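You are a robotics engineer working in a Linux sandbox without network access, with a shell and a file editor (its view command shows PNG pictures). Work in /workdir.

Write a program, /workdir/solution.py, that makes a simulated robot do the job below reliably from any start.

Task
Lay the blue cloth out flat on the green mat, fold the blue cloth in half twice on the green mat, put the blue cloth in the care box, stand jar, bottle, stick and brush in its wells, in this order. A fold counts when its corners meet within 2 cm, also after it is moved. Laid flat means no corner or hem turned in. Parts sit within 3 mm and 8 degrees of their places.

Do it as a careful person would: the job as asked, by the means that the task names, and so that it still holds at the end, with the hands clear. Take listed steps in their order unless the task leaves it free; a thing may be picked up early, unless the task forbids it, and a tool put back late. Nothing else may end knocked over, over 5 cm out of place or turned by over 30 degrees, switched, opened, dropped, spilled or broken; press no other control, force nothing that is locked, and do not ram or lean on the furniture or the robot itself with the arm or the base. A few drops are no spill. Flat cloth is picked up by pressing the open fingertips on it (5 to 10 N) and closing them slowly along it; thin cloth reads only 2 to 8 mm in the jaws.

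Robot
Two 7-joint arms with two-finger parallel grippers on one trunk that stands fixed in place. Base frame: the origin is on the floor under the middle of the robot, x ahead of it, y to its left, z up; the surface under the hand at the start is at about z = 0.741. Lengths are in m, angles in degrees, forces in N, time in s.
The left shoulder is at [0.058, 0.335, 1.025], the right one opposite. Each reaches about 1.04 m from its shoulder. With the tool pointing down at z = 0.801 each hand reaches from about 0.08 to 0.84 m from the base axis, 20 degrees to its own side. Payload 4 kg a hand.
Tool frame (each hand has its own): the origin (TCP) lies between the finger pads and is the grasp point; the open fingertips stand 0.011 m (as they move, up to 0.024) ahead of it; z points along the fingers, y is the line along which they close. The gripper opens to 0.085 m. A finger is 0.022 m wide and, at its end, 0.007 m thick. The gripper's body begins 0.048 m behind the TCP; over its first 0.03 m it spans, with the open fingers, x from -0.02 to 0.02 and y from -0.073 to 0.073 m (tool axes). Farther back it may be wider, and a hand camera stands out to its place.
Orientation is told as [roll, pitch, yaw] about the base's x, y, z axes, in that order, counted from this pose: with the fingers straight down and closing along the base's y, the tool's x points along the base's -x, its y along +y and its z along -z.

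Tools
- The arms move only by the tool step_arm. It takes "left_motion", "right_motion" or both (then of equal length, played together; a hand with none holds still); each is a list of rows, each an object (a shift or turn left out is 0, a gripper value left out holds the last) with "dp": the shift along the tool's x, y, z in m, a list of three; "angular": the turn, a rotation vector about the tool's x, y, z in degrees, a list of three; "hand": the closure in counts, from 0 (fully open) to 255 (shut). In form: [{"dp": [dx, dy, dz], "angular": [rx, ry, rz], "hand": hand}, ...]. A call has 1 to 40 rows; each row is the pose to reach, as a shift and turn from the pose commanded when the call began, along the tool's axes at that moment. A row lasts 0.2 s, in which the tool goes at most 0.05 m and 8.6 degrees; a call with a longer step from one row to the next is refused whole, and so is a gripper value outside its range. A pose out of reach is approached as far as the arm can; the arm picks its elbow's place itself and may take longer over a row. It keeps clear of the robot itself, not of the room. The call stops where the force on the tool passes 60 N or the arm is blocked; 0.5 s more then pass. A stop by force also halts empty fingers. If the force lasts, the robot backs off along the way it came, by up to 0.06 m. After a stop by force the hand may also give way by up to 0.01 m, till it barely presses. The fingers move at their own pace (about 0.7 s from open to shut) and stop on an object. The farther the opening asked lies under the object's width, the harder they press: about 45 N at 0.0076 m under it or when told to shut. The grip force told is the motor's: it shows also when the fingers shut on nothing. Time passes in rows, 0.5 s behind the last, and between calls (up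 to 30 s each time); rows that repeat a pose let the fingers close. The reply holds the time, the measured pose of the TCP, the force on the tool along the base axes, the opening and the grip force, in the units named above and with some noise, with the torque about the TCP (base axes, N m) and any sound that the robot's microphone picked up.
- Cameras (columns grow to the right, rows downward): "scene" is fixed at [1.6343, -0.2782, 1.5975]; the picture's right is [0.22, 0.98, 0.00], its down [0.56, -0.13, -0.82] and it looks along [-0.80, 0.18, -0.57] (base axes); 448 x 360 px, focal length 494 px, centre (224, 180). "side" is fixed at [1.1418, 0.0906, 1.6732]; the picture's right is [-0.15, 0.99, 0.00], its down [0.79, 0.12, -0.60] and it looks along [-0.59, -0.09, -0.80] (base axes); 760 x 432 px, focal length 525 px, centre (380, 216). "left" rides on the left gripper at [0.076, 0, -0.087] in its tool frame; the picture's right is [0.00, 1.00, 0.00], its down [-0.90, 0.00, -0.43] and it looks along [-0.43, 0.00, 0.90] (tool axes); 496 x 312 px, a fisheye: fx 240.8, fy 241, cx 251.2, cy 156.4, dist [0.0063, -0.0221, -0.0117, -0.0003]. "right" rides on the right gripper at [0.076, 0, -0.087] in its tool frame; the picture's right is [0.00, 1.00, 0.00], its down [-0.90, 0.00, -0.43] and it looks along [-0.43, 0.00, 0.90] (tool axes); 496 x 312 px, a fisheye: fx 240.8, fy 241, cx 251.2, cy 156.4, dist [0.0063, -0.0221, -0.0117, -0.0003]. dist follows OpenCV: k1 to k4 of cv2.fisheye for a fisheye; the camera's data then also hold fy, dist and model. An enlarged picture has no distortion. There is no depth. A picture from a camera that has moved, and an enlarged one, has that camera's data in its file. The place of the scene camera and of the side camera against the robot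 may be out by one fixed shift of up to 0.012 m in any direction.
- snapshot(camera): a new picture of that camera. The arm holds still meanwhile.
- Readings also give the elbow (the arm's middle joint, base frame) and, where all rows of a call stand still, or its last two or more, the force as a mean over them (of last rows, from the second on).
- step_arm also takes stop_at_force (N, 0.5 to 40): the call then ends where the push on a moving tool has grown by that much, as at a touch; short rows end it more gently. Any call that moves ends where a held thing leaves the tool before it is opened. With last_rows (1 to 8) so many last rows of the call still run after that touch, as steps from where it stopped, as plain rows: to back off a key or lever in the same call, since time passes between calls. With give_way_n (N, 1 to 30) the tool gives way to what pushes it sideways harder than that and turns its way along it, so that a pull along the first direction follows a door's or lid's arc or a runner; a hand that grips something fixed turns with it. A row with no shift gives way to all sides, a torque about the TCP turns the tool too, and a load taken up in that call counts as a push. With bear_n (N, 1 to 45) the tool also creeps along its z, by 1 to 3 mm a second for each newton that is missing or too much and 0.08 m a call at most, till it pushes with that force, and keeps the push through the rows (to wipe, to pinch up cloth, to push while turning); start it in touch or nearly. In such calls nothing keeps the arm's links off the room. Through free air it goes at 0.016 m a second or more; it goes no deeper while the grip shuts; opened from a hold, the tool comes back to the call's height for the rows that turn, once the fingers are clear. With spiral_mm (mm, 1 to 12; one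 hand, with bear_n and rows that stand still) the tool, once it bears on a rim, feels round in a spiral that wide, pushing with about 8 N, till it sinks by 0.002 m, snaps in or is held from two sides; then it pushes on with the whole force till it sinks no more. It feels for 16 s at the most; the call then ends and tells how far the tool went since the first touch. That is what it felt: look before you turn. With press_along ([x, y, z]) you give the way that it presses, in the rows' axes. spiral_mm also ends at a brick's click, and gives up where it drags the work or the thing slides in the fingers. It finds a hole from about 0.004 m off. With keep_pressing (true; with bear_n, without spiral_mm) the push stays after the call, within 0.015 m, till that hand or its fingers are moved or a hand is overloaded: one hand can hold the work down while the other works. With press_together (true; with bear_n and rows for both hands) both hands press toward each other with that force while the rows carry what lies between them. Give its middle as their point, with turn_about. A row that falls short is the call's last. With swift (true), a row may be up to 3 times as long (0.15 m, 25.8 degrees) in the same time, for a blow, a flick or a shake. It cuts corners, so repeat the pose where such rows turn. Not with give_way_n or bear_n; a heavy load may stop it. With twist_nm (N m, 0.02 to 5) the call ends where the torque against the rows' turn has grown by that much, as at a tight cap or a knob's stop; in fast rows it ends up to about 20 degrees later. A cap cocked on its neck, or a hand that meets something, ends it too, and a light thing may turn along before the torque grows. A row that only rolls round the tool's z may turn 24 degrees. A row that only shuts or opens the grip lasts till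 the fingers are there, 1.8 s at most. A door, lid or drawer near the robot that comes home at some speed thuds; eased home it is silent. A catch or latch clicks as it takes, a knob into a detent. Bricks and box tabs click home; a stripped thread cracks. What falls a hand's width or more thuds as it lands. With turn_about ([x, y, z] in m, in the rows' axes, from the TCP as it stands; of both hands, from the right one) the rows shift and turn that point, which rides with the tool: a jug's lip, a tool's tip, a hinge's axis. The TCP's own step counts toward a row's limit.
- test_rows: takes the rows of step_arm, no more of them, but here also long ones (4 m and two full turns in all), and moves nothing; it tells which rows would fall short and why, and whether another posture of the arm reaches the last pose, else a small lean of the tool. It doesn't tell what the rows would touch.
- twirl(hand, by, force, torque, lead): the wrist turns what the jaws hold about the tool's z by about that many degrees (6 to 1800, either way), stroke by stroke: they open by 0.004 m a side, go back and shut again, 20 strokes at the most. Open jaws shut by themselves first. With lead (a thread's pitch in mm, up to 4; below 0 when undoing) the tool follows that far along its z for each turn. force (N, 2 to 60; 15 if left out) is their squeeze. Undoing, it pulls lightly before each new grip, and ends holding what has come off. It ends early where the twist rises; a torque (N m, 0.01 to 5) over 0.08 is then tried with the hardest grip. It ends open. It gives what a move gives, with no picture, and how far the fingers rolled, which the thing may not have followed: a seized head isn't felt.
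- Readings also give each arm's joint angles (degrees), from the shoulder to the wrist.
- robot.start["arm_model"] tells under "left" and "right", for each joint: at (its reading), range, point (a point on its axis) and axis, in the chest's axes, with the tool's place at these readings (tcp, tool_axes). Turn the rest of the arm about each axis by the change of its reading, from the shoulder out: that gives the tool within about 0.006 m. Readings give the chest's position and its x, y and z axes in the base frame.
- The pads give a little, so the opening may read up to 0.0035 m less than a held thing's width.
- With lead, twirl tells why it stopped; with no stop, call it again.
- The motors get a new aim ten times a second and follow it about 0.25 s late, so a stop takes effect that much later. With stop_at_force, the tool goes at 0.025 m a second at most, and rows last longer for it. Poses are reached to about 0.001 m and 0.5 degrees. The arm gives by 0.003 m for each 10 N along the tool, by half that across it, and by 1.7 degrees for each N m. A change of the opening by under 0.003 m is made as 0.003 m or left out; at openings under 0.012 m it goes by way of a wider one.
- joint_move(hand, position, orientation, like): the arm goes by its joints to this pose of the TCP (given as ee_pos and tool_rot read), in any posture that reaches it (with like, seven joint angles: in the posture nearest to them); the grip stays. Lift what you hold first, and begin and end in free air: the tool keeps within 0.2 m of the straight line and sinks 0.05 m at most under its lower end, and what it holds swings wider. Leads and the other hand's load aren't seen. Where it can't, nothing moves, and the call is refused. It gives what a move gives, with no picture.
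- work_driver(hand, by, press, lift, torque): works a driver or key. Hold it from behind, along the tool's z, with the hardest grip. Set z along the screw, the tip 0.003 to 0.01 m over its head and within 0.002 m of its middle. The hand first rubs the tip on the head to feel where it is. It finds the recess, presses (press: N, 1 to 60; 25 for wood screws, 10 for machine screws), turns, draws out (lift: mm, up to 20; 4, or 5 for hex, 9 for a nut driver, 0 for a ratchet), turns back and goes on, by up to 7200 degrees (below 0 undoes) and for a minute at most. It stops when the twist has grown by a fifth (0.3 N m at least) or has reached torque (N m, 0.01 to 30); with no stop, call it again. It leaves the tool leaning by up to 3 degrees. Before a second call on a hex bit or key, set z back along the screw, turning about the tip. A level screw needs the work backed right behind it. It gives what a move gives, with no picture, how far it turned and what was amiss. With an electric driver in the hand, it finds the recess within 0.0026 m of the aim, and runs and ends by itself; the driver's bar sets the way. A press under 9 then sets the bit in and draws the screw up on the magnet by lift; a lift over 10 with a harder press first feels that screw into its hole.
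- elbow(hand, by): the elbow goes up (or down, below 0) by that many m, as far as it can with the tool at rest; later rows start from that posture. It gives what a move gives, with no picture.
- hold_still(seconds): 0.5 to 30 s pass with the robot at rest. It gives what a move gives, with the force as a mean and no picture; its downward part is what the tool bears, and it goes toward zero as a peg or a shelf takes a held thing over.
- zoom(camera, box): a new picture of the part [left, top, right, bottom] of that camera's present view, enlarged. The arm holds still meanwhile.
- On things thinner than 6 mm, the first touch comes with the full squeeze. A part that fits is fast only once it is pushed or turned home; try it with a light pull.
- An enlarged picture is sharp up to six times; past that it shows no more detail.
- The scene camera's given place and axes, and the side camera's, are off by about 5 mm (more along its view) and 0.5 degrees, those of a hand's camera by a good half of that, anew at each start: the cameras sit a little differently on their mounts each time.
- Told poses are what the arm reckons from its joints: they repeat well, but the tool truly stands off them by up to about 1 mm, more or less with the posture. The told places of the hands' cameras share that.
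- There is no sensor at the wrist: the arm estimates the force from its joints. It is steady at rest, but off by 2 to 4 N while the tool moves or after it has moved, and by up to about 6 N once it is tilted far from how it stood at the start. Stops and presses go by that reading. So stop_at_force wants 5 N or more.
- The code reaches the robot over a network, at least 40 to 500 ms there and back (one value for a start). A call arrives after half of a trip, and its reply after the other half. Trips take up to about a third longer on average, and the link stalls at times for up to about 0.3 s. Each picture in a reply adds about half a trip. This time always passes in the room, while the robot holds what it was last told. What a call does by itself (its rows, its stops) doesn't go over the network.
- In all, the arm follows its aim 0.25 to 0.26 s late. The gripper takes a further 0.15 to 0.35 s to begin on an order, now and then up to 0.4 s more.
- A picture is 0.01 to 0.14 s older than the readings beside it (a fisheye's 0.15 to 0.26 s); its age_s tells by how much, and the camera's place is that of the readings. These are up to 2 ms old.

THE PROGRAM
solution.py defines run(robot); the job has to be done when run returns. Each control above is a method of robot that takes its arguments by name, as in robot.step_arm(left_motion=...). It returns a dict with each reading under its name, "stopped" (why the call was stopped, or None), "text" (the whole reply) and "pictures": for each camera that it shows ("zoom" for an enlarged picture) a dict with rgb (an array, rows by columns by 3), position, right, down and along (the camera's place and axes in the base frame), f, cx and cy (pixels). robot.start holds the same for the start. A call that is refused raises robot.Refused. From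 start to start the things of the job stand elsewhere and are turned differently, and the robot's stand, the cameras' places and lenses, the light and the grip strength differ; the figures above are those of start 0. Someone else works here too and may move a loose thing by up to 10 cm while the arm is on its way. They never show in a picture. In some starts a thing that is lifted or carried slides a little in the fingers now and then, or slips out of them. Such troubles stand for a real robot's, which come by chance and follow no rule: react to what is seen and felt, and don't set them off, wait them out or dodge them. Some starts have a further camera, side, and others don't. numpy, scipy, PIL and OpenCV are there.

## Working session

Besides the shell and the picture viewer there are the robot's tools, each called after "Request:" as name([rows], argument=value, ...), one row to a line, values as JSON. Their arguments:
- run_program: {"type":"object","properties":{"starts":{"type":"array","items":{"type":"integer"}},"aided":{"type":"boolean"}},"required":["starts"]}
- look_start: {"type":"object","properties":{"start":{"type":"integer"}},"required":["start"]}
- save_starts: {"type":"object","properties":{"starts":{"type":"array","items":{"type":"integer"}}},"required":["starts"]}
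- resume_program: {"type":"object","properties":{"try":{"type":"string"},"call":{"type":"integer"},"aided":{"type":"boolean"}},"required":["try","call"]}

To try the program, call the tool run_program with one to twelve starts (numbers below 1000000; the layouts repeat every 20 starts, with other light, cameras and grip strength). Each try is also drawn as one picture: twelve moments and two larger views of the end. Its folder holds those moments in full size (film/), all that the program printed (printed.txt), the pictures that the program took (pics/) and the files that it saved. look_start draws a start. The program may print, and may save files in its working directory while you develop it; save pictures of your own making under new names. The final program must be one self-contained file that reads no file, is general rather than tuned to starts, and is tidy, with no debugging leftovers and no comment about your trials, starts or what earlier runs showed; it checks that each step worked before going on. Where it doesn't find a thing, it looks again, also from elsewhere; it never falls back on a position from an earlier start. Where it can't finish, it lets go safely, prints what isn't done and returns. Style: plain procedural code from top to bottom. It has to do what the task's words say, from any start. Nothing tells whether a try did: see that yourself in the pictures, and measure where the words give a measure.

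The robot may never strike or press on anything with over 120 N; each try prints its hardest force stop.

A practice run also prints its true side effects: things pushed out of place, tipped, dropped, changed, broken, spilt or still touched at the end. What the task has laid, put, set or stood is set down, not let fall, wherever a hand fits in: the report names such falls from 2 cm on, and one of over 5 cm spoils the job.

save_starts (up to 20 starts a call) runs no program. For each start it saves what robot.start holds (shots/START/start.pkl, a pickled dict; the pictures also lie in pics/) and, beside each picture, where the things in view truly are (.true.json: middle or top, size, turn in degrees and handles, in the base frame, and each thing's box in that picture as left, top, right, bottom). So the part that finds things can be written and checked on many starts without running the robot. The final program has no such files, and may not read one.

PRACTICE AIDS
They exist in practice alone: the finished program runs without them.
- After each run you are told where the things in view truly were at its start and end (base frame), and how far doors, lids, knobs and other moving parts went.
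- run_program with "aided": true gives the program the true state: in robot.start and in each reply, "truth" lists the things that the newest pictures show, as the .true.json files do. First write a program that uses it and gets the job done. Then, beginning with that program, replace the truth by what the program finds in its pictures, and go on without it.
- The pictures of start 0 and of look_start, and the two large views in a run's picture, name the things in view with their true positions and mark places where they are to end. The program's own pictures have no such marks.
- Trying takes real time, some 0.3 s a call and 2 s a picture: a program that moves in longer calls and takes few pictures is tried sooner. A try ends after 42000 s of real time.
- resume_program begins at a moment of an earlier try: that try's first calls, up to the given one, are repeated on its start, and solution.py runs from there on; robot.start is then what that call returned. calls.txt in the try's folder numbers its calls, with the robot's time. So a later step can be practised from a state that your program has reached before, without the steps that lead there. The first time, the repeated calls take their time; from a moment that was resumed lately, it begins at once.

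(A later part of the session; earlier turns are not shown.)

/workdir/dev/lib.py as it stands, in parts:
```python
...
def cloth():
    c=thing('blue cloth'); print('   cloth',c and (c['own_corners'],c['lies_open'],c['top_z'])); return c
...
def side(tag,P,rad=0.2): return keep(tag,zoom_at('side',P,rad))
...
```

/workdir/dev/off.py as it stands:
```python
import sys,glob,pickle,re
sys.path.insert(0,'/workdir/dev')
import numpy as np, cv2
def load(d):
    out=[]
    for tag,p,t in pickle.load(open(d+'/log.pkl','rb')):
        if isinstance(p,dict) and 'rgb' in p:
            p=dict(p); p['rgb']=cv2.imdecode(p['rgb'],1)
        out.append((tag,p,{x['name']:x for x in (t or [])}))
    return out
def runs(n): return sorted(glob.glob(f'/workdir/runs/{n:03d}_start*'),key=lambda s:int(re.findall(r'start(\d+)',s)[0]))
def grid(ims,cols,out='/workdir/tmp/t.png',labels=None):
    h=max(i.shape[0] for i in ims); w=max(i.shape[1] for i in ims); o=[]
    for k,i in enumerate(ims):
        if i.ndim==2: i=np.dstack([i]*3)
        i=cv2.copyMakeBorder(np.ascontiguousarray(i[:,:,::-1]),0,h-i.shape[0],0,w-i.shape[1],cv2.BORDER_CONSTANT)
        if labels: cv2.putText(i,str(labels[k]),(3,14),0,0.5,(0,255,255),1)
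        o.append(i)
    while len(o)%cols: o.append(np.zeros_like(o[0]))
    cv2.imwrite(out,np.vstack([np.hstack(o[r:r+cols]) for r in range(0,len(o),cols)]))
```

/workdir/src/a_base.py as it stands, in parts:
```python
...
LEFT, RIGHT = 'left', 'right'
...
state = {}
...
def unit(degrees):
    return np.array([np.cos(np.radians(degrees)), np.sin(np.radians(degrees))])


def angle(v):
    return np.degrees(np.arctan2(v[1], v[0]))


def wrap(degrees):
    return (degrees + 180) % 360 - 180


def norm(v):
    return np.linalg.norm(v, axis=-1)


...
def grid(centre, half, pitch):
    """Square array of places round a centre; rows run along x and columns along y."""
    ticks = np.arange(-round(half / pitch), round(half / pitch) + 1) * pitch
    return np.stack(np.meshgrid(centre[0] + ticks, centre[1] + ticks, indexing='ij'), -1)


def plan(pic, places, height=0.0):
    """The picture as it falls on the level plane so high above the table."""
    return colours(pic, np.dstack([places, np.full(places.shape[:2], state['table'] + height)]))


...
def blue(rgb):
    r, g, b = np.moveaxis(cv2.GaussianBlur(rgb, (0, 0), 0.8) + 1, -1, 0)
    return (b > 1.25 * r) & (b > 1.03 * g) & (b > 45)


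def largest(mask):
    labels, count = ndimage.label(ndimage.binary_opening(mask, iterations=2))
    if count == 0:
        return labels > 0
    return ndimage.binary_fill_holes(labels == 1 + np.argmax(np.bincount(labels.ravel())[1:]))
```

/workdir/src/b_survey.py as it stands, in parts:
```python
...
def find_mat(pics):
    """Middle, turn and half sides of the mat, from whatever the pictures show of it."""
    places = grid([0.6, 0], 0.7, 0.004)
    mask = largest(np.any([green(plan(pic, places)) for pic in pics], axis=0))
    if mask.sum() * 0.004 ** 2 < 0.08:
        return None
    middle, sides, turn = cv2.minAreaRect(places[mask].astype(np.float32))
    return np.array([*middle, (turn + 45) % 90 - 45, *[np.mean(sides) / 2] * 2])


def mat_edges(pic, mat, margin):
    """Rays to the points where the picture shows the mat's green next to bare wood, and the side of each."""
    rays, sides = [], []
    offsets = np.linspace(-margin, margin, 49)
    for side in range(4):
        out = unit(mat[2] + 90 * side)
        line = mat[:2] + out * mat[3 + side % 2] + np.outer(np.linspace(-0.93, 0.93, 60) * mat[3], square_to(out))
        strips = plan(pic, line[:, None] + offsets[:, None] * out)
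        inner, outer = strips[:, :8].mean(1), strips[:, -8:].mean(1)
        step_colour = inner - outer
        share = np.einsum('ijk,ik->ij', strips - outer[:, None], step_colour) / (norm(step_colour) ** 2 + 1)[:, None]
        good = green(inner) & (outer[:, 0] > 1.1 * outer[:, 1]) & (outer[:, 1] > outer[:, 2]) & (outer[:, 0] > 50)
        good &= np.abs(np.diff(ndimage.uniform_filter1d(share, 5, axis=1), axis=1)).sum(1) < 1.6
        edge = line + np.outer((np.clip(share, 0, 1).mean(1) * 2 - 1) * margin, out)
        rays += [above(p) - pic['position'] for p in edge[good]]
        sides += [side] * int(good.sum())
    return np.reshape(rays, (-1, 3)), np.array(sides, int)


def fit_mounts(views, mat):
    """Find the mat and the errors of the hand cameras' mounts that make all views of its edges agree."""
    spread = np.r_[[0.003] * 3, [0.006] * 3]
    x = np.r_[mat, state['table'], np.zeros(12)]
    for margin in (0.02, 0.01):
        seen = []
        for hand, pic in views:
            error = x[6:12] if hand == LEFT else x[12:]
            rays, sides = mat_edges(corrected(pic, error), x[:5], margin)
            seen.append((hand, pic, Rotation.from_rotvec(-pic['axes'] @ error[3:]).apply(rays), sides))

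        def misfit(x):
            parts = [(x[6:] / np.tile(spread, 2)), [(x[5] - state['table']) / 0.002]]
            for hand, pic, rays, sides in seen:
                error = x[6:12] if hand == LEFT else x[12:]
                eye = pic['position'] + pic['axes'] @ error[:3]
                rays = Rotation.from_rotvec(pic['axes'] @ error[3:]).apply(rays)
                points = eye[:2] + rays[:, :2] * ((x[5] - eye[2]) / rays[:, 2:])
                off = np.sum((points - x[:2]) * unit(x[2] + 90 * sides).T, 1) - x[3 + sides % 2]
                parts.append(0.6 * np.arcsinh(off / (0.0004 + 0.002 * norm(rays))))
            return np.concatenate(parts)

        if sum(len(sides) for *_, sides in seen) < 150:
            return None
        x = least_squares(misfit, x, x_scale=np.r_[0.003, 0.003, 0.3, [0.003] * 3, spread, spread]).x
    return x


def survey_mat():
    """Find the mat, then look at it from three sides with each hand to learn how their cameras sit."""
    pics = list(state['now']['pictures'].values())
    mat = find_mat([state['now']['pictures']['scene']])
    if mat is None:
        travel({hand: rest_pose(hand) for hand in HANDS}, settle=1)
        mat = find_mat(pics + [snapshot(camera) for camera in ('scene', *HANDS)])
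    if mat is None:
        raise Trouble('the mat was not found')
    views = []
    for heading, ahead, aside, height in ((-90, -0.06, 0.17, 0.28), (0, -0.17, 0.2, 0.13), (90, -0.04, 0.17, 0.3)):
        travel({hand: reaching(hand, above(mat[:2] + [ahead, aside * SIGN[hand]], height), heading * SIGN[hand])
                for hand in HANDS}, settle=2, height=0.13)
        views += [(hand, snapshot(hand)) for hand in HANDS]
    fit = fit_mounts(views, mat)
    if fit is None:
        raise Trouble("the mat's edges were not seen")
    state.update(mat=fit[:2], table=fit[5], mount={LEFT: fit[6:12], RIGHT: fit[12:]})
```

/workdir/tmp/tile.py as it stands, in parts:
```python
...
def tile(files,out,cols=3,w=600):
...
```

```bash
cd /workdir; cat > dev/srcmod.py <<'EOF'
# exec all src files into the caller's namespace
import glob,sys
sys.path.insert(0,'/workdir/dev')
def peek(*a): pass
for _f in sorted(glob.glob('/workdir/src/*.py')): exec(compile(open(_f).read(),_f,'exec'))
import off,pickle
def start(k): return pickle.load(open(f'/workdir/shots/{k%20}/start.pkl','rb'))
def shot_truth(k):
    import json
    return {t['name']:t for t in json.load(open(f'/workdir/shots/{k%20}/pics/000_scene.true.json'))['things']}
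EOF
cat > tmp/t1.py <<'EOF'
import sys; sys.path.insert(0,'/workdir/dev')
from srcmod import *
state['table']=0.741
for k in range(20):
    s=start(k); m=find_mat([s['pictures']['scene']]); T=shot_truth(k)['green mat']
    print(k,np.round(m,3),T['top'],T['yaw'])
EOF
python3 tmp/t1.py
```

```text
0 [ 0.616 -0.006  0.     0.209  0.209] [0.61, 0.0, 0.741] -90.0
1 [0.594 0.054 0.    0.206 0.206] [0.61, 0.05, 0.741] -90.0
2 [ 0.572 -0.07   0.     0.209  0.209] [0.56, -0.1, 0.741] -90.0
3 [ 0.558 -0.042  0.     0.21   0.21 ] [0.56, -0.05, 0.741] -90.0
4 [ 0.598 -0.098  0.     0.21   0.21 ] [0.61, -0.1, 0.741] -90.0
5 [ 0.484 -0.094  0.     0.211  0.211] [0.51, -0.1, 0.741] -90.0
6 [ 0.548 -0.104  0.     0.208  0.208] [0.56, -0.1, 0.741] -90.0
7 [ 0.596 -0.058  0.     0.211  0.211] [0.61, -0.05, 0.741] -90.0
8 [ 0.504 -0.152  0.     0.208  0.208] [0.51, -0.15, 0.741] -90.0
9 [ 0.602 -0.15   0.     0.21   0.21 ] [0.61, -0.15, 0.741] -90.0
10 [ 0.702 -0.102  0.     0.206  0.206] [0.71, -0.1, 0.741] -90.0
11 [ 0.566 -0.052  0.     0.207  0.207] [0.56, -0.05, 0.741] -90.0
12 [0.592 0.008 0.    0.212 0.212] [0.61, 0.0, 0.741] -90.0
13 [0.6   0.006 0.    0.209 0.209] [0.61, 0.0, 0.741] -90.0
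14 [ 0.664 -0.104  0.     0.208  0.208] [0.66, -0.1, 0.741] -90.0
15 [0.508 0.004 0.    0.208 0.208] [0.51, 0.0, 0.741] -90.0
16 [ 0.512 -0.042  0.     0.209  0.209] [0.51, -0.05, 0.741] -90.0
17 [0.494 0.002 0.    0.21  0.21 ] [0.51, 0.0, 0.741] -90.0
18 [ 0.57  -0.094  0.     0.204  0.204] [0.56, -0.1, 0.741] -90.0
19 [ 0.666 -0.01   0.     0.212  0.212] [0.66, 0.0, 0.741] -90.0
```

```bash
cd /workdir; cat > tmp/t1.py <<'EOF'
import sys; sys.path.insert(0,'/workdir/dev')
from srcmod import *
for d in off.runs(17):
    state['table']=0.741
    L=off.load(d); views=[(p['cam'],p) for t,p,T in L[:6]]
    m=find_mat([p for _,p in views]); T=L[0][2].get('green mat') or shot_truth(int(d.split('start')[1]))['green mat']
    x=fit_mounts(views,m)
    print(d[-7:],np.round(m[:2]-T['top'][:2],3),np.round(m[2:],3),None if x is None else (np.round(x[:2]-T['top'][:2],4),np.round(x[2:6],4),np.round(x[6:]*1000,1)))
EOF
python3 tmp/t1.py
```

```text
_start2 [-0.  0.] [0.    0.212 0.212] (array([-0.0011, -0.0002]), array([-0.1425,  0.2109,  0.211 ,  0.7407]), array([ 1.1,  1.7,  1.8, -3.3, -1.7,  4.7, -2.6, -0. , -2.4, -3.3, -3.9,
        1. ]))
_start5 [-0.002 -0.002] [0.    0.209 0.209] (array([-0.0017, -0.0003]), array([0.0592, 0.2099, 0.2102, 0.7388]), array([-0.2,  0.4,  0.1, -3.3, -2.6,  0.1, -1.4, -1.2, -5.2, -6.4, -5.5,
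       -1.2]))
_start8 [-0.  0.] [0.    0.212 0.212] (array([-0.0007, -0.0007]), array([0.0413, 0.2104, 0.2102, 0.7416]), array([-2.3,  2.1, -0.9,  2.6, -1. , -2.6, -3.4,  0.5,  2.2,  0.2, -5.2,
        1.9]))
start10 [ 0.002 -0.008] [0.    0.214 0.214] (array([-0.0003, -0.0021]), array([0.0296, 0.2107, 0.2108, 0.7416]), array([ 0.7, -0.6,  2.9,  3.5,  2.7, -2.9,  1.2,  0.3, -1.8,  0.1, -0.5,
       -2.9]))
start11 [ 0.    -0.002] [0.    0.208 0.208] (array([0.0005, 0.0003]), array([0.1209, 0.21  , 0.2096, 0.7389]), array([ 0.3,  1.1, -0.8,  5.1, -1.6,  1. ,  1.6, -0.4, -3.9, -5.5, -4.3,
       -4.9]))
start12 [0.002 0.004] [0.    0.216 0.216] (array([-0.0013,  0.001 ]), array([0.3497, 0.2107, 0.2105, 0.7418]), array([ -1.8,   1. ,   1.1,   0.6,  -4.4, -10.1,  -3.3,   1.4,   0.9,
        -4.2,  -2.4,  -6.4]))
start14 [-0.    -0.004] [0.   0.21 0.21] (array([-0.0007, -0.0002]), array([0.161 , 0.2101, 0.2098, 0.7399]), array([ 0.4,  0.4,  0.5,  6.7, -2.3,  0.4,  0.8,  0.1, -3.5, -2. , -7.8,
       -1.3]))
start17 [0.002 0.   ] [0.   0.21 0.21] (array([-0.0001,  0.0013]), array([0.2835, 0.2103, 0.2099, 0.7404]), array([  0.4,  -0.7,   0.4,  -0.3,  -5.1,  -3.7,  -2. ,   1.3,  -1.8,
        -1.7,  -0. , -10.8]))
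start18 [ 0.    -0.004] [0.   0.21 0.21] (array([-0.0004, -0.0001]), array([0.0619, 0.2102, 0.2101, 0.7398]), array([ 0.1, -0.9,  2.8,  2. , -4.4,  2.6,  0.4, -0.4, -5.4,  2.1, -0.8,
       -1.5]))
start19 [-0.006 -0.002] [0.    0.214 0.214] None
```

```bash
cd /workdir; cat > tmp/t1.py <<'EOF'
import sys; sys.path.insert(0,'/workdir/dev')
from srcmod import *
for d in off.runs(17):
    state['table']=0.741
    L=off.load(d); views=[(p['cam'],p) for t,p,T in L[:6]]
    m=find_mat([p for _,p in views])
    print(d[-7:],[np.bincount(mat_edges(p,m,0.02)[1],minlength=4).tolist() for _,p in views])
L=off.load('runs/017_start19')
off.grid([p['rgb'] for t,p,T in L[:6]],3)
EOF
python3 tmp/t1.py
```

```text
_start2 [[28, 45, 2, 0], [39, 0, 0, 53], [0, 25, 12, 1], [0, 22, 0, 20], [32, 43, 44, 60], [40, 44, 0, 48]]
_start5 [[27, 50, 0, 0], [36, 0, 0, 58], [0, 20, 7, 2], [0, 12, 0, 14], [33, 49, 44, 53], [43, 43, 0, 58]]
_start8 [[29, 47, 4, 0], [34, 0, 0, 46], [0, 23, 0, 8], [0, 15, 0, 13], [35, 47, 15, 56], [37, 47, 9, 40]]
start10 [[28, 39, 30, 0], [36, 0, 0, 35], [0, 22, 54, 4], [0, 16, 2, 17], [34, 40, 2, 60], [41, 39, 0, 21]]
start11 [[25, 42, 10, 0], [34, 0, 0, 49], [0, 24, 5, 11], [0, 18, 9, 13], [27, 43, 1, 59], [38, 42, 2, 47]]
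start12 [[34, 39, 0, 0], [36, 0, 10, 59], [0, 17, 2, 2], [0, 14, 0, 12], [41, 42, 51, 54], [40, 40, 0, 57]]
start14 [[24, 41, 30, 0], [34, 0, 3, 57], [0, 24, 10, 7], [0, 19, 8, 11], [28, 41, 3, 60], [38, 40, 8, 53]]
start17 [[32, 41, 29, 0], [35, 0, 30, 50], [0, 21, 34, 4], [0, 14, 10, 5], [36, 41, 60, 56], [39, 42, 16, 38]]
start18 [[32, 60, 29, 0], [35, 0, 0, 52], [0, 25, 11, 6], [0, 19, 0, 7], [35, 60, 0, 60], [39, 57, 3, 39]]
start19 [[24, 42, 0, 0], [33, 0, 0, 59], [0, 25, 0, 10], [0, 18, 0, 25], [27, 43, 0, 57], [34, 44, 0, 59]]
```

View /workdir/tmp/t.png

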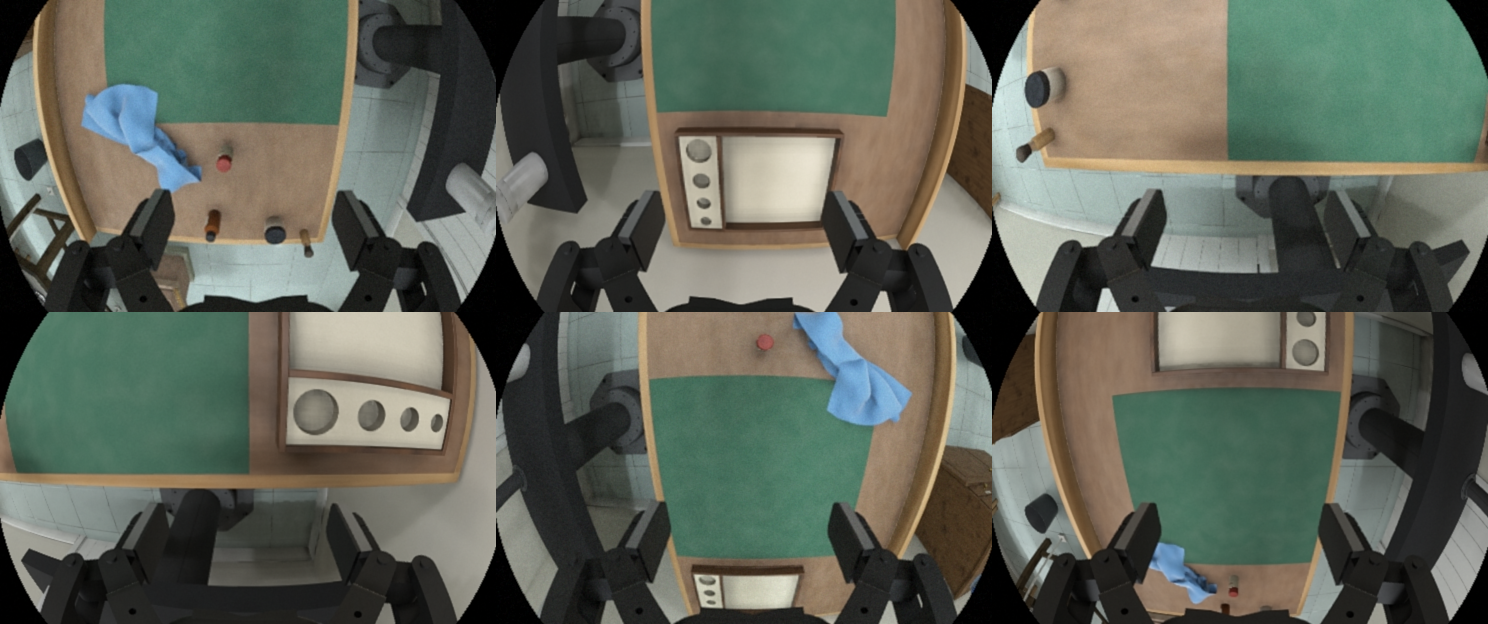

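```bash
cd /workdir; python3 - <<'EOF'
s=open('src/b_survey.py').read()
s=s.replace('''"""Middle, turn and half sides of the mat, from whatever the pictures show of it."""''','''"""Middle, turn and half side of the mat, from whatever the pictures show of it."""''')
s=s.replace("(turn + 45) % 90 - 45, *[np.mean(sides) / 2] * 2])","(turn + 45) % 90 - 45, np.mean(sides) / 2])")
s=s.replace("for side in range(4):\n        out = unit(mat[2] + 90 * side)\n        line = mat[:2] + out * mat[3 + side % 2] +","for side in (-1, 0, 1):\n        out = unit(mat[2] + 90 * side)\n        line = mat[:2] + out * mat[3] +")
s=s.replace("error = x[6:12] if hand == LEFT else x[12:]","error = x[5:11] if hand == LEFT else x[11:]")
s=s.replace("x[:5], margin","x[:4], margin").replace("(x[6:] / np.tile(spread, 2)), [(x[5] - state","(x[5:] / np.tile(spread, 2)), [(x[4] - state").replace("((x[5] - eye[2])","((x[4] - eye[2])").replace("- x[3 + sides % 2]","- x[3]")
s=s.replace("0.3, [0.003] * 3, spread, spread]","0.3, 0.003, 0.003, spread, spread]")
s=s.replace("for margin in (0.02, 0.01):","for margin in (0.02, 0.01):")
s=s.replace('''    fit = fit_mounts(views, mat)
    if fit is None:''','''    mat = find_mat([pic for _, pic in views])
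    fit = None if mat is None else fit_mounts(views, mat)
    if fit is None:''')
s=s.replace("table=fit[5], mount={LEFT: fit[6:12], RIGHT: fit[12:]}","table=fit[4], mount={LEFT: fit[5:11], RIGHT: fit[11:]}")
open('src/b_survey.py','w').write(s)
EOF
cat > tmp/t1.py <<'EOF'
import sys; sys.path.insert(0,'/workdir/dev')
from srcmod import *
import time
for d in off.runs(17):
    state['table']=0.741
    L=off.load(d); views=[(p['cam'],p) for t,p,T in L[:6]]; t0=time.time()
    m=find_mat([p for _,p in views]); T=shot_truth(int(d.split('start')[1]))['green mat']
    x=fit_mounts(views,m)
    print(d[-7:],round(time.time()-t0,1),None if x is None else (np.round(x[:2]-T['top'][:2],4).tolist(),np.round(x[2:5],4).tolist(),np.round(x[5:]*1000,1).tolist()))
EOF
python3 tmp/t1.py
```

```text
_start2 0.2 ([-0.0013, -0.0002], [-0.1283, 0.211, 0.7408], [1.4, 1.7, 2.0, -2.7, -2.6, 4.0, -2.1, -0.0, -2.5, -3.4, -4.6, 0.7])
_start5 0.1 ([-0.002, -0.0004], [0.0167, 0.2102, 0.7388], [0.2, 0.5, 0.1, -2.9, -3.2, 0.8, -1.5, -1.1, -5.0, -6.3, -5.4, -0.2])
_start8 0.2 ([-0.0005, -0.0007], [0.0117, 0.2102, 0.7416], [-2.1, 2.0, -0.9, 2.6, -1.3, -2.1, -3.5, 0.5, 2.2, 0.4, -5.1, 1.6])
start10 0.2 ([-0.0003, -0.002], [0.0258, 0.2107, 0.7414], [0.3, -0.5, 3.0, 3.6, 3.4, -2.6, 0.7, 0.1, -1.7, -0.1, 0.1, -2.6])
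start11 0.2 ([0.001, 0.0003], [0.1116, 0.2096, 0.7388], [0.3, 1.2, -0.8, 5.4, -1.5, 0.2, 0.7, -0.1, -4.1, -4.7, -2.7, -5.2])
start12 0.3 ([-0.0006, 0.0008], [0.1564, 0.2105, 0.7413], [-3.0, 0.3, -0.5, -1.5, -0.8, -6.5, -3.7, 1.3, 1.2, -4.5, -1.6, -3.4])
start14 0.2 ([-0.0004, -0.0002], [0.1098, 0.2097, 0.7398], [0.1, 0.5, 0.5, 6.8, -1.7, 1.1, 0.4, 0.2, -3.3, -1.6, -7.1, -1.3])
start17 0.2 ([0.0002, 0.0013], [0.2609, 0.2099, 0.7404], [0.6, -0.7, 0.5, -0.0, -5.6, -4.1, -3.3, 1.3, -2.0, -1.3, 2.2, -11.4])
start18 0.2 ([-0.0003, -0.0002], [0.0043, 0.2101, 0.7398], [-0.1, -0.9, 2.6, 2.1, -4.1, 3.3, 0.2, -0.3, -5.3, 2.4, -0.7, -1.1])
start19 0.3 ([-0.0011, -0.0004], [-0.0002, 0.2088, 0.7413], [-3.4, -0.7, 0.8, 0.8, -0.7, -11.9, -2.5, 2.6, 0.0, -0.0, -2.5, -3.8])
```

```bash
cd /workdir
cat > tmp/t1.py <<'EOF'
import sys; sys.path.insert(0,'/workdir/dev')
import off,cv2,numpy as np
ims=[];lab=[]
for r in ('008','014','016'):
    for i,(t,p,T) in enumerate(off.load(f'runs/{r}_start17')):
        c=T.get('blue cloth'); print(r,i,t,c and c['own_corners'],c and c['lies_open'],c and c['top_z'])
        if (r,t) in [('008','flat'),('008','fold1'),('014','ledge'),('014','hang'),('014','fold2'),('016','box'),('014','lift')]:
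            k=380/max(p['rgb'].shape[:2]); ims.append(cv2.resize(p['rgb'],None,fx=k,fy=k,interpolation=cv2.INTER_AREA)); lab.append(f'{r} {i} {t}')
off.grid(ims,5,labels=lab)
EOF
python3 tmp/t1.py
```

```text
008 0 hang [[0.687, -0.155, 1.012], [0.673, 0.144, 1.017], [0.675, 0.164, 0.763], [0.676, -0.133, 0.762]] 0.1 1.039
008 1 down [[0.388, -0.152, 0.742], [0.381, 0.146, 0.743], [0.661, 0.17, 0.742], [0.665, -0.133, 0.742]] 0.86 0.768
008 2 down [[0.388, -0.152, 0.742], [0.381, 0.146, 0.743], [0.661, 0.17, 0.742], [0.665, -0.133, 0.742]] 0.86 0.768
008 3 flat [[0.359, -0.152, 0.742], [0.35, 0.143, 0.744], [0.661, 0.17, 0.742], [0.665, -0.132, 0.742]] 0.94 0.757
008 4 hang [[0.625, -0.158, 0.761], [0.622, 0.157, 0.763], [0.622, 0.16, 0.764], [0.625, -0.144, 0.764]] 0.08 0.919
008 5 down [[0.584, -0.16, 0.742], [0.585, 0.158, 0.742], [0.584, 0.16, 0.742], [0.58, -0.144, 0.743]] 0.51 0.768
008 6 down [[0.584, -0.16, 0.742], [0.585, 0.158, 0.742], [0.584, 0.16, 0.742], [0.58, -0.144, 0.743]] 0.51 0.769
008 7 fold1 [[0.584, -0.16, 0.742], [0.585, 0.158, 0.742], [0.584, 0.16, 0.742], [0.58, -0.144, 0.743]] 0.53 0.751
008 8 hang [[0.467, -0.077, 0.742], [0.542, 0.152, 0.742], [0.575, 0.1, 0.755], [0.572, 0.052, 0.764]] 0.25 0.911
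008 9 down [[0.458, -0.079, 0.742], [0.522, 0.146, 0.749], [0.584, 0.048, 0.742], [0.574, 0.02, 0.746]] 0.26 0.79
008 10 fold2 [[0.458, -0.079, 0.742], [0.521, 0.147, 0.746], [0.584, 0.048, 0.742], [0.574, 0.021, 0.746]] 0.26 0.79
014 0 ledge [[0.582, -0.156, 0.742], [0.584, 0.155, 0.742], [0.583, 0.156, 0.743], [0.578, -0.141, 0.744]] 0.5 0.751
014 1 ledge [[0.582, -0.156, 0.742], [0.584, 0.155, 0.742], [0.583, 0.156, 0.742], [0.578, -0.141, 0.744]] 0.5 0.751
014 2 ledge [[0.582, -0.156, 0.742], [0.584, 0.155, 0.742], [0.582, 0.156, 0.742], [0.578, -0.141, 0.744]] 0.5 0.751
014 3 crease [[0.582, -0.156, 0.742], [0.584, 0.155, 0.742], [0.582, 0.156, 0.742], [0.578, -0.141, 0.744]] 0.5 0.751
014 4 lift [[0.585, -0.13, 0.742], [0.572, 0.135, 0.742], [0.571, 0.135, 0.743], [0.586, -0.103, 0.743]] 0.42 0.804
014 5 lift [[0.585, -0.13, 0.742], [0.572, 0.135, 0.742], [0.571, 0.135, 0.743], [0.586, -0.103, 0.743]] 0.42 0.804
014 6 hang [[0.58, -0.019, 0.762], [0.571, 0.021, 0.761], [0.579, 0.018, 0.771], [0.564, -0.021, 0.792]] 0.1 0.928
014 7 hang [[0.709, 0.009, 0.758], [0.677, 0.002, 0.757], [0.68, 0.016, 0.772], [0.706, 0.005, 0.79]] 0.09 0.928
014 8 down [[0.672, 0.008, 0.743], [0.671, -0.007, 0.742], [0.652, 0.011, 0.743], [0.644, 0.016, 0.742]] 0.24 0.77
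014 9 fold2 [[0.672, 0.009, 0.742], [0.671, -0.007, 0.742], [0.652, 0.011, 0.743], [0.645, 0.017, 0.742]] 0.26 0.773
014 10 fold2 [[0.672, 0.009, 0.742], [0.671, -0.007, 0.742], [0.652, 0.011, 0.743], [0.645, 0.017, 0.742]] 0.26 0.773
016 0 open [[0.672, 0.009, 0.742], [0.671, -0.007, 0.742], [0.652, 0.012, 0.743], [0.645, 0.017, 0.742]] 0.25 0.773
016 1 shut [[0.671, 0.006, 0.742], [0.67, -0.009, 0.742], [0.651, 0.011, 0.743], [0.645, 0.016, 0.742]] 0.22 0.775
016 2 lift [[0.668, 0.005, 0.743], [0.668, -0.01, 0.742], [0.652, 0.01, 0.745], [0.642, 0.014, 0.743]] 0.2 0.83
016 3 hang [[0.661, 0.005, 0.8], [0.649, -0.002, 0.795], [0.641, 0.02, 0.801], [0.66, 0.002, 0.825]] 0.1 0.954
016 4 hang [[0.662, 0.005, 0.801], [0.65, -0.002, 0.795], [0.644, 0.02, 0.802], [0.661, 0.002, 0.825]] 0.1 0.954
016 5 hang [[0.612, -0.284, 0.799], [0.6, -0.29, 0.793], [0.593, -0.269, 0.8], [0.611, -0.286, 0.823]] 0.1 0.952
016 6 half [[0.608, -0.282, 0.747], [0.598, -0.289, 0.747], [0.586, -0.268, 0.751], [0.597, -0.278, 0.747]] 0.18 0.836
016 7 in [[0.6, -0.285, 0.749], [0.598, -0.293, 0.748], [0.587, -0.27, 0.751], [0.58, -0.281, 0.749]] 0.22 0.791
016 8 box [[0.603, -0.287, 0.749], [0.601, -0.296, 0.748], [0.591, -0.272, 0.751], [0.582, -0.281, 0.749]] 0.25 0.785
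016 9 box [[0.603, -0.287, 0.749], [0.601, -0.296, 0.748], [0.591, -0.272, 0.751], [0.582, -0.281, 0.749]] 0.25 0.785
```

View /workdir/tmp/t.png

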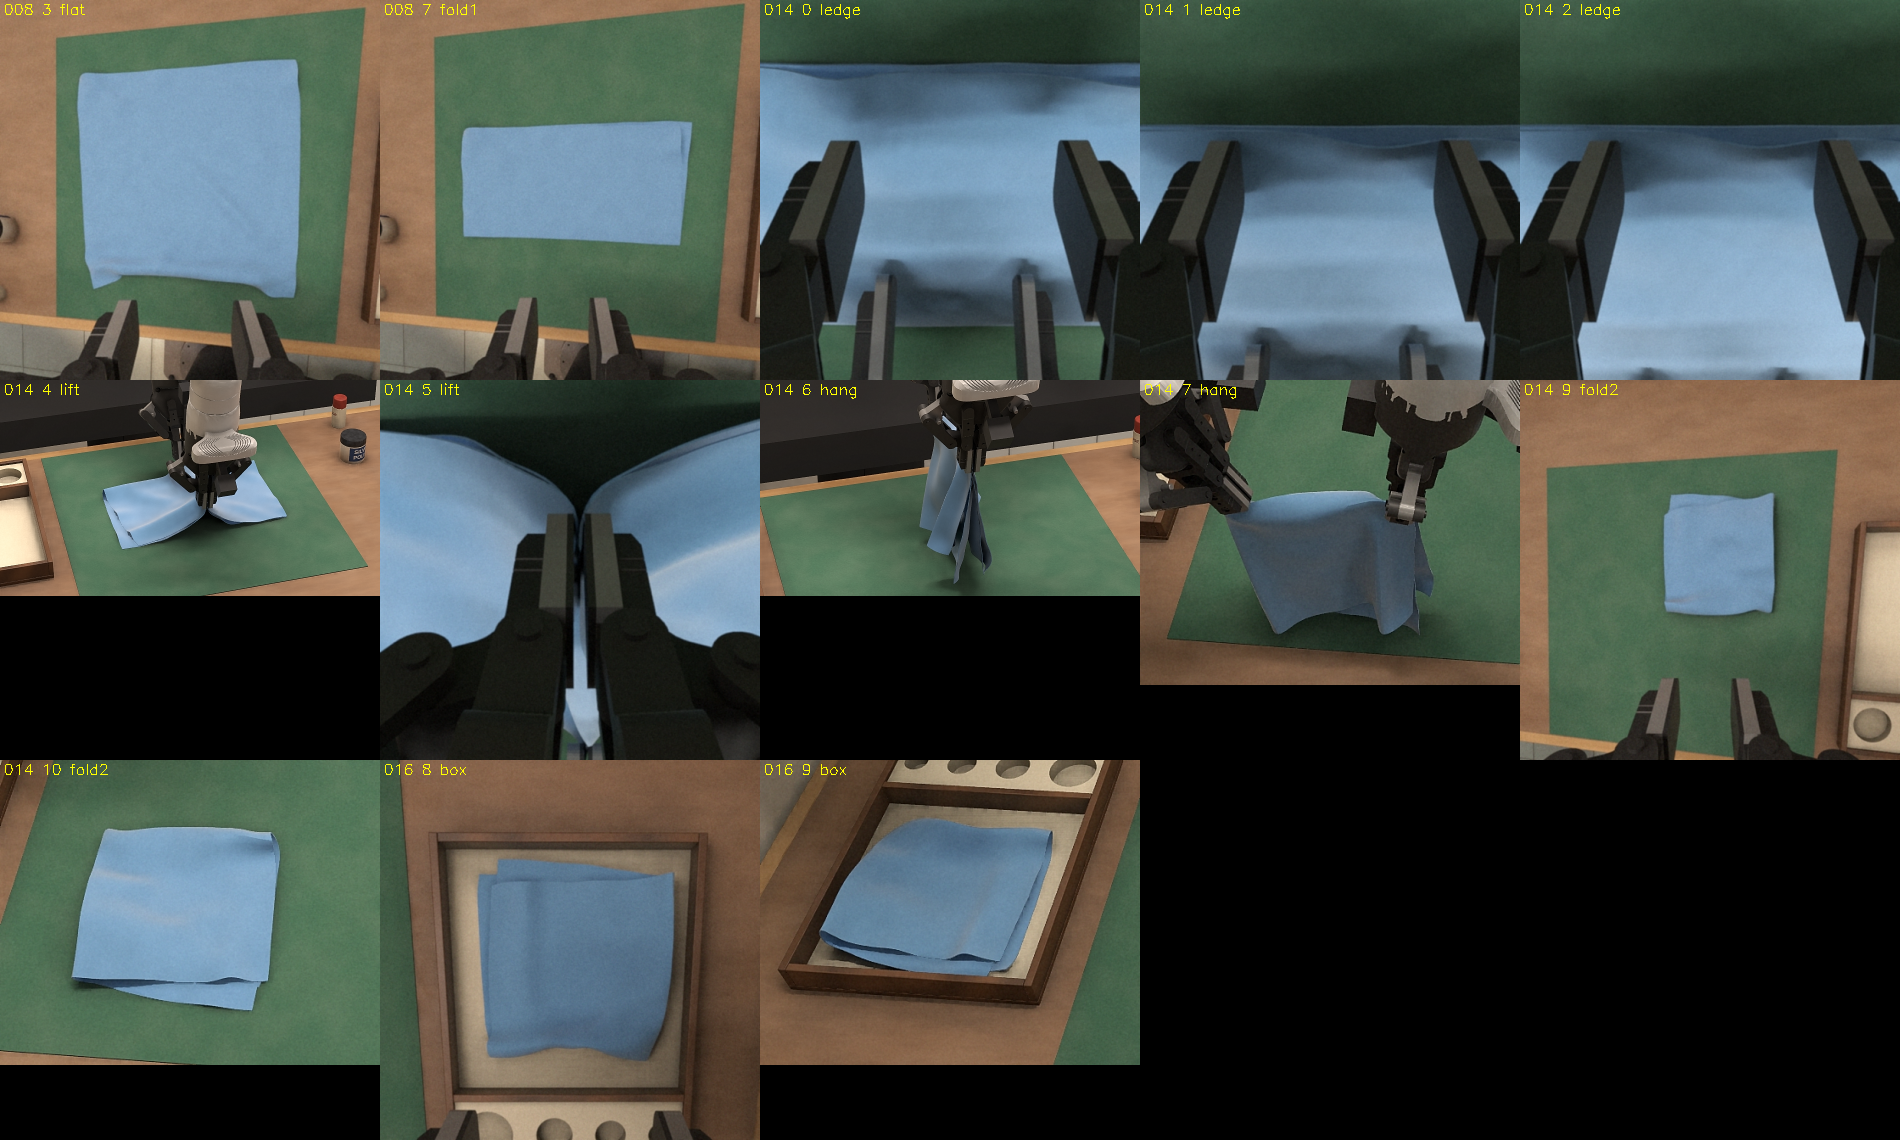

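```bash
cd /workdir; cat > tmp/t1.py <<'EOF'
import sys; sys.path.insert(0,'/workdir/dev')
from srcmod import *
state['table']=0.741
ims=[];lab=[]
have={int(d.split('start')[1]):d for d in off.runs(5)}
for k in range(20):
    T=shot_truth(k); m=np.array(T['green mat']['top'][:2]); c=m+[0.06,0.28]
    if k in have: p=[p for t,p,_ in off.load(have[k]) if t=='heap0'][0]
    else:
        s=start(k)['pictures']; p=s.get('side',s['scene'])
    G=grid(c,0.28,0.0015); im=plan(p,G).astype(np.uint8).copy()
    def px(P): return int((P[1]-c[1]+0.28)/0.0015),int((P[0]-c[0]+0.28)/0.0015)
    for i,P in enumerate(T['blue cloth']['own_corners']):
        cv2.circle(im,px(P),3,(255,0,0),-1); cv2.putText(im,f'{i}'+("^" if P[2]>0.748 else ''),px(P),0,0.5,(255,255,0),1)
    for n,r in (('polish jar',.022),('dip bottle',.015),('rouge stick',.0125),('dusting brush',.01)):
        if n in T: cv2.circle(im,px(T[n]['centre']),int(r/0.0015),(255,0,255),1)
    ims.append(im); lab.append(f'{k} {m}')
off.grid(ims,5,labels=lab)
EOF
python3 tmp/t1.py
```

```text
(no output)
```

View /workdir/tmp/t.png

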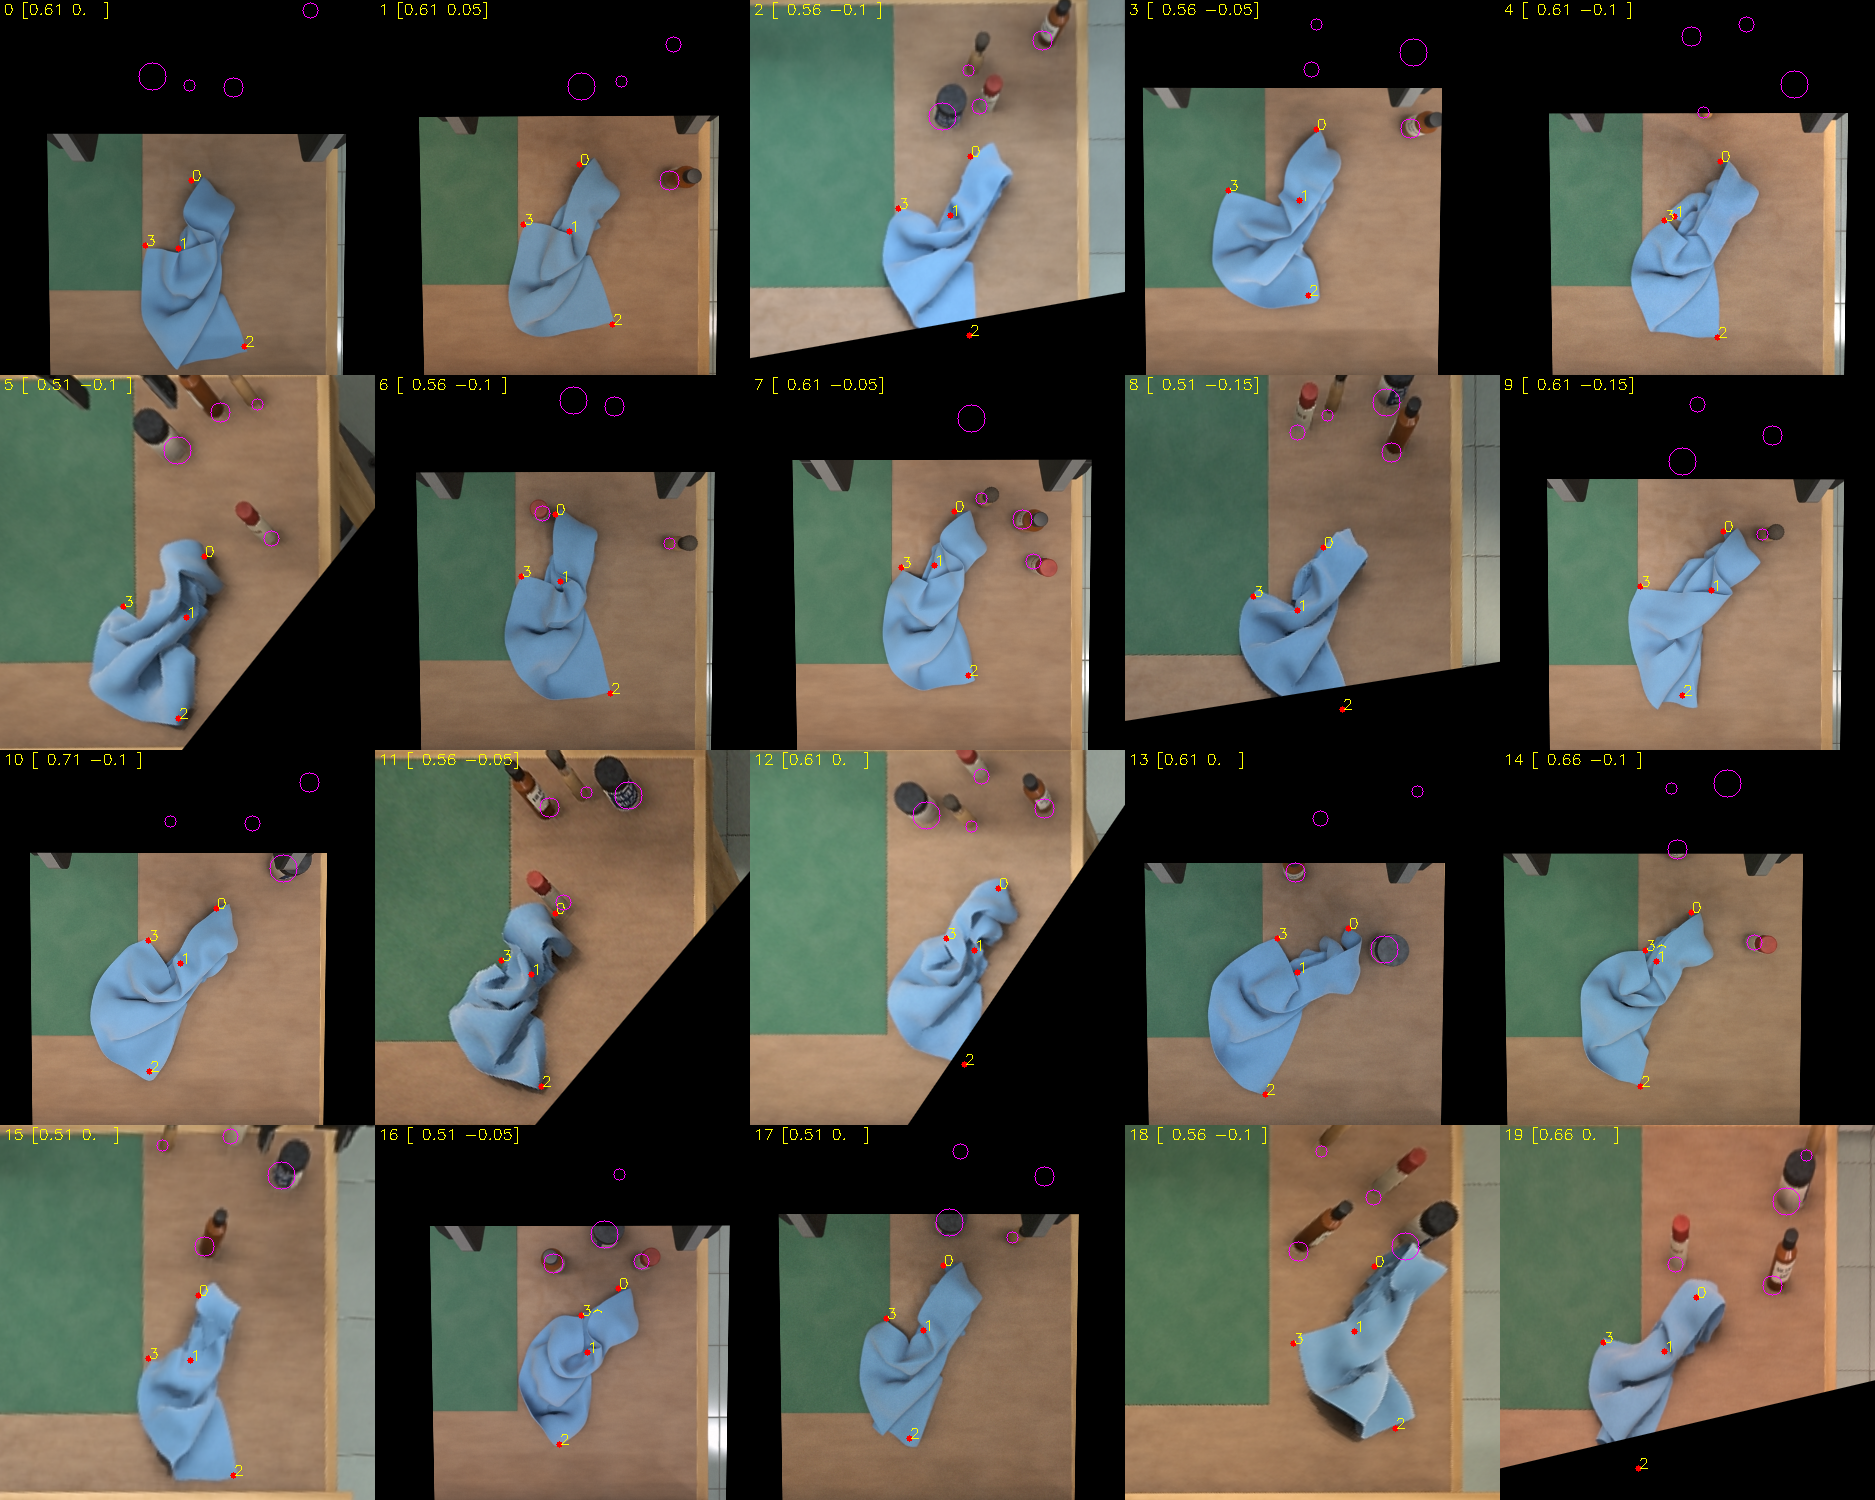

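```bash
cd /workdir; cat > src/c_outline.py <<'EOF'

# ---------------------------------------------------------------- seeing the cloth

PITCH = 0.0015          # of the cloth's plan views
SPACING = 0.004         # of the points on its outline
HEM = 0.31              # rough length of a hem


def cloth_in(pic, centre, half=0.36):
    """The cloth's middle, area and outline (counterclockwise) in a picture, and whether all of it shows."""
    places = grid(centre, half, PITCH)
    view = plan(pic, places)
    mask = largest(blue(view))
    if mask.sum() * PITCH ** 2 < 0.004:
        return None
    border = max(cv2.findContours(mask.astype(np.uint8), cv2.RETR_EXTERNAL, cv2.CHAIN_APPROX_NONE)[0], key=len)[:, 0]
    line = ndimage.gaussian_filter1d(places[border[:, 1], border[:, 0]], 1.2, axis=0, mode='wrap')
    if np.sum(line[:, 0] * np.roll(line[:, 1], -1) - line[:, 1] * np.roll(line[:, 0], -1)) < 0:
        line = line[::-1]
    line = np.vstack([line, line[:1]])
    run = np.r_[0, np.cumsum(norm(np.diff(line, axis=0)))]
    marks = np.linspace(0, run[-1], int(run[-1] / SPACING), endpoint=False)
    seen = ndimage.binary_erosion(view.sum(-1) > 0, iterations=4)
    return {'middle': places[mask].mean(0), 'area': mask.sum() * PITCH ** 2, 'whole': not (mask & ~seen).any(),
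            'outline': np.stack([np.interp(marks, run, line[:, k]) for k in (0, 1)], 1), 'pic': pic,
            'depth': ndimage.distance_transform_edt(mask) * PITCH, 'origin': places[0, 0]}


def inside(cloth, points):
    """How far these points lie inside the cloth's outline."""
    cells = (np.asarray(points) - cloth['origin']) / PITCH
    return ndimage.map_coordinates(cloth['depth'], np.moveaxis(cells, -1, 0), order=1)


def turning(outline, reach):
    """The angle by which the outline turns left at each point, judged from so many points on either side."""
    return wrap(angle((np.roll(outline, -reach, 0) - outline).T) - angle((outline - np.roll(outline, reach, 0)).T))


def hems(cloth):
    """Stretches of the outline that may be a hem between two corners, the likeliest first."""
    outline = cloth['outline']
    count = len(outline)
    turn = turning(outline, 5)
    peak = turn == ndimage.maximum_filter1d(turn, 11, mode='wrap')
    notches = np.nonzero((turn < -35) & (turn == ndimage.minimum_filter1d(turn, 11, mode='wrap')))[0]
    corners = {i: min(turn[i], 85, 190 - turn[i]) / 85 for i in np.nonzero(peak & (turn > 35))[0]}
    starts = {**{(i + 4) % count: 0.5 for i in notches}, **corners}
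    ends = {**{(i - 4) % count: 0.5 for i in notches}, **corners}
    found = []
    for i, first in starts.items():
        for j, last in ends.items():
            between = np.arange(i, i + (j - i) % count + 1) % count
            length = len(between) * SPACING
            if 0.12 < length < 0.46 and norm(outline[i] - outline[j]) > 0.1:
                bends = turn[between[7:-7]]
                flaws = max(bends.max() - 30, 0) / 110 + max(-bends.min() - 12, 0) / 35
                misfit = max((HEM - 0.02 - length) / 0.09, (length - HEM - 0.02) / 0.05, 0)
                found.append((first + last - flaws - misfit, outline[between]))
    return sorted(found, key=lambda hem: -hem[0])
EOF
cat > tmp/t1.py <<'EOF'
import sys; sys.path.insert(0,'/workdir/dev')
from srcmod import *
state['table']=0.741
ims=[];lab=[]
have={int(d.split('start')[1]):d for d in off.runs(5)}
for k in range(20):
    T=shot_truth(k); m=np.array(T['green mat']['top'][:2]); c=np.array(T['blue cloth']['centre'][:2])
    if k in have: p=[p for t,p,_ in off.load(have[k]) if t=='heap0'][0]
    else:
        s=start(k)['pictures']; p=s['scene']
    G=grid(c,0.21,0.0015); im=plan(p,G).astype(np.uint8).copy()
    def px(P): return int((P[1]-c[1]+0.21)/0.0015),int((P[0]-c[0]+0.21)/0.0015)
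    cl=cloth_in(p,c); H=hems(cl)
    for (s,h),col,w in list(zip(H,[(255,255,0),(255,0,255)],[1,3]))[::-1]: cv2.polylines(im,[np.array([px(P) for P in h])],False,col,w)
    for i,P in enumerate(T['blue cloth']['own_corners']):
        cv2.circle(im,px(P),3,(255,0,0),-1)
    ims.append(im); lab.append(f'{k} '+' '.join(f'{s:.2f}/{len(h)*4}' for s,h in H[:3]))
off.grid(ims,5,labels=lab)
EOF
python3 tmp/t1.py
```

```text
(no output)
```

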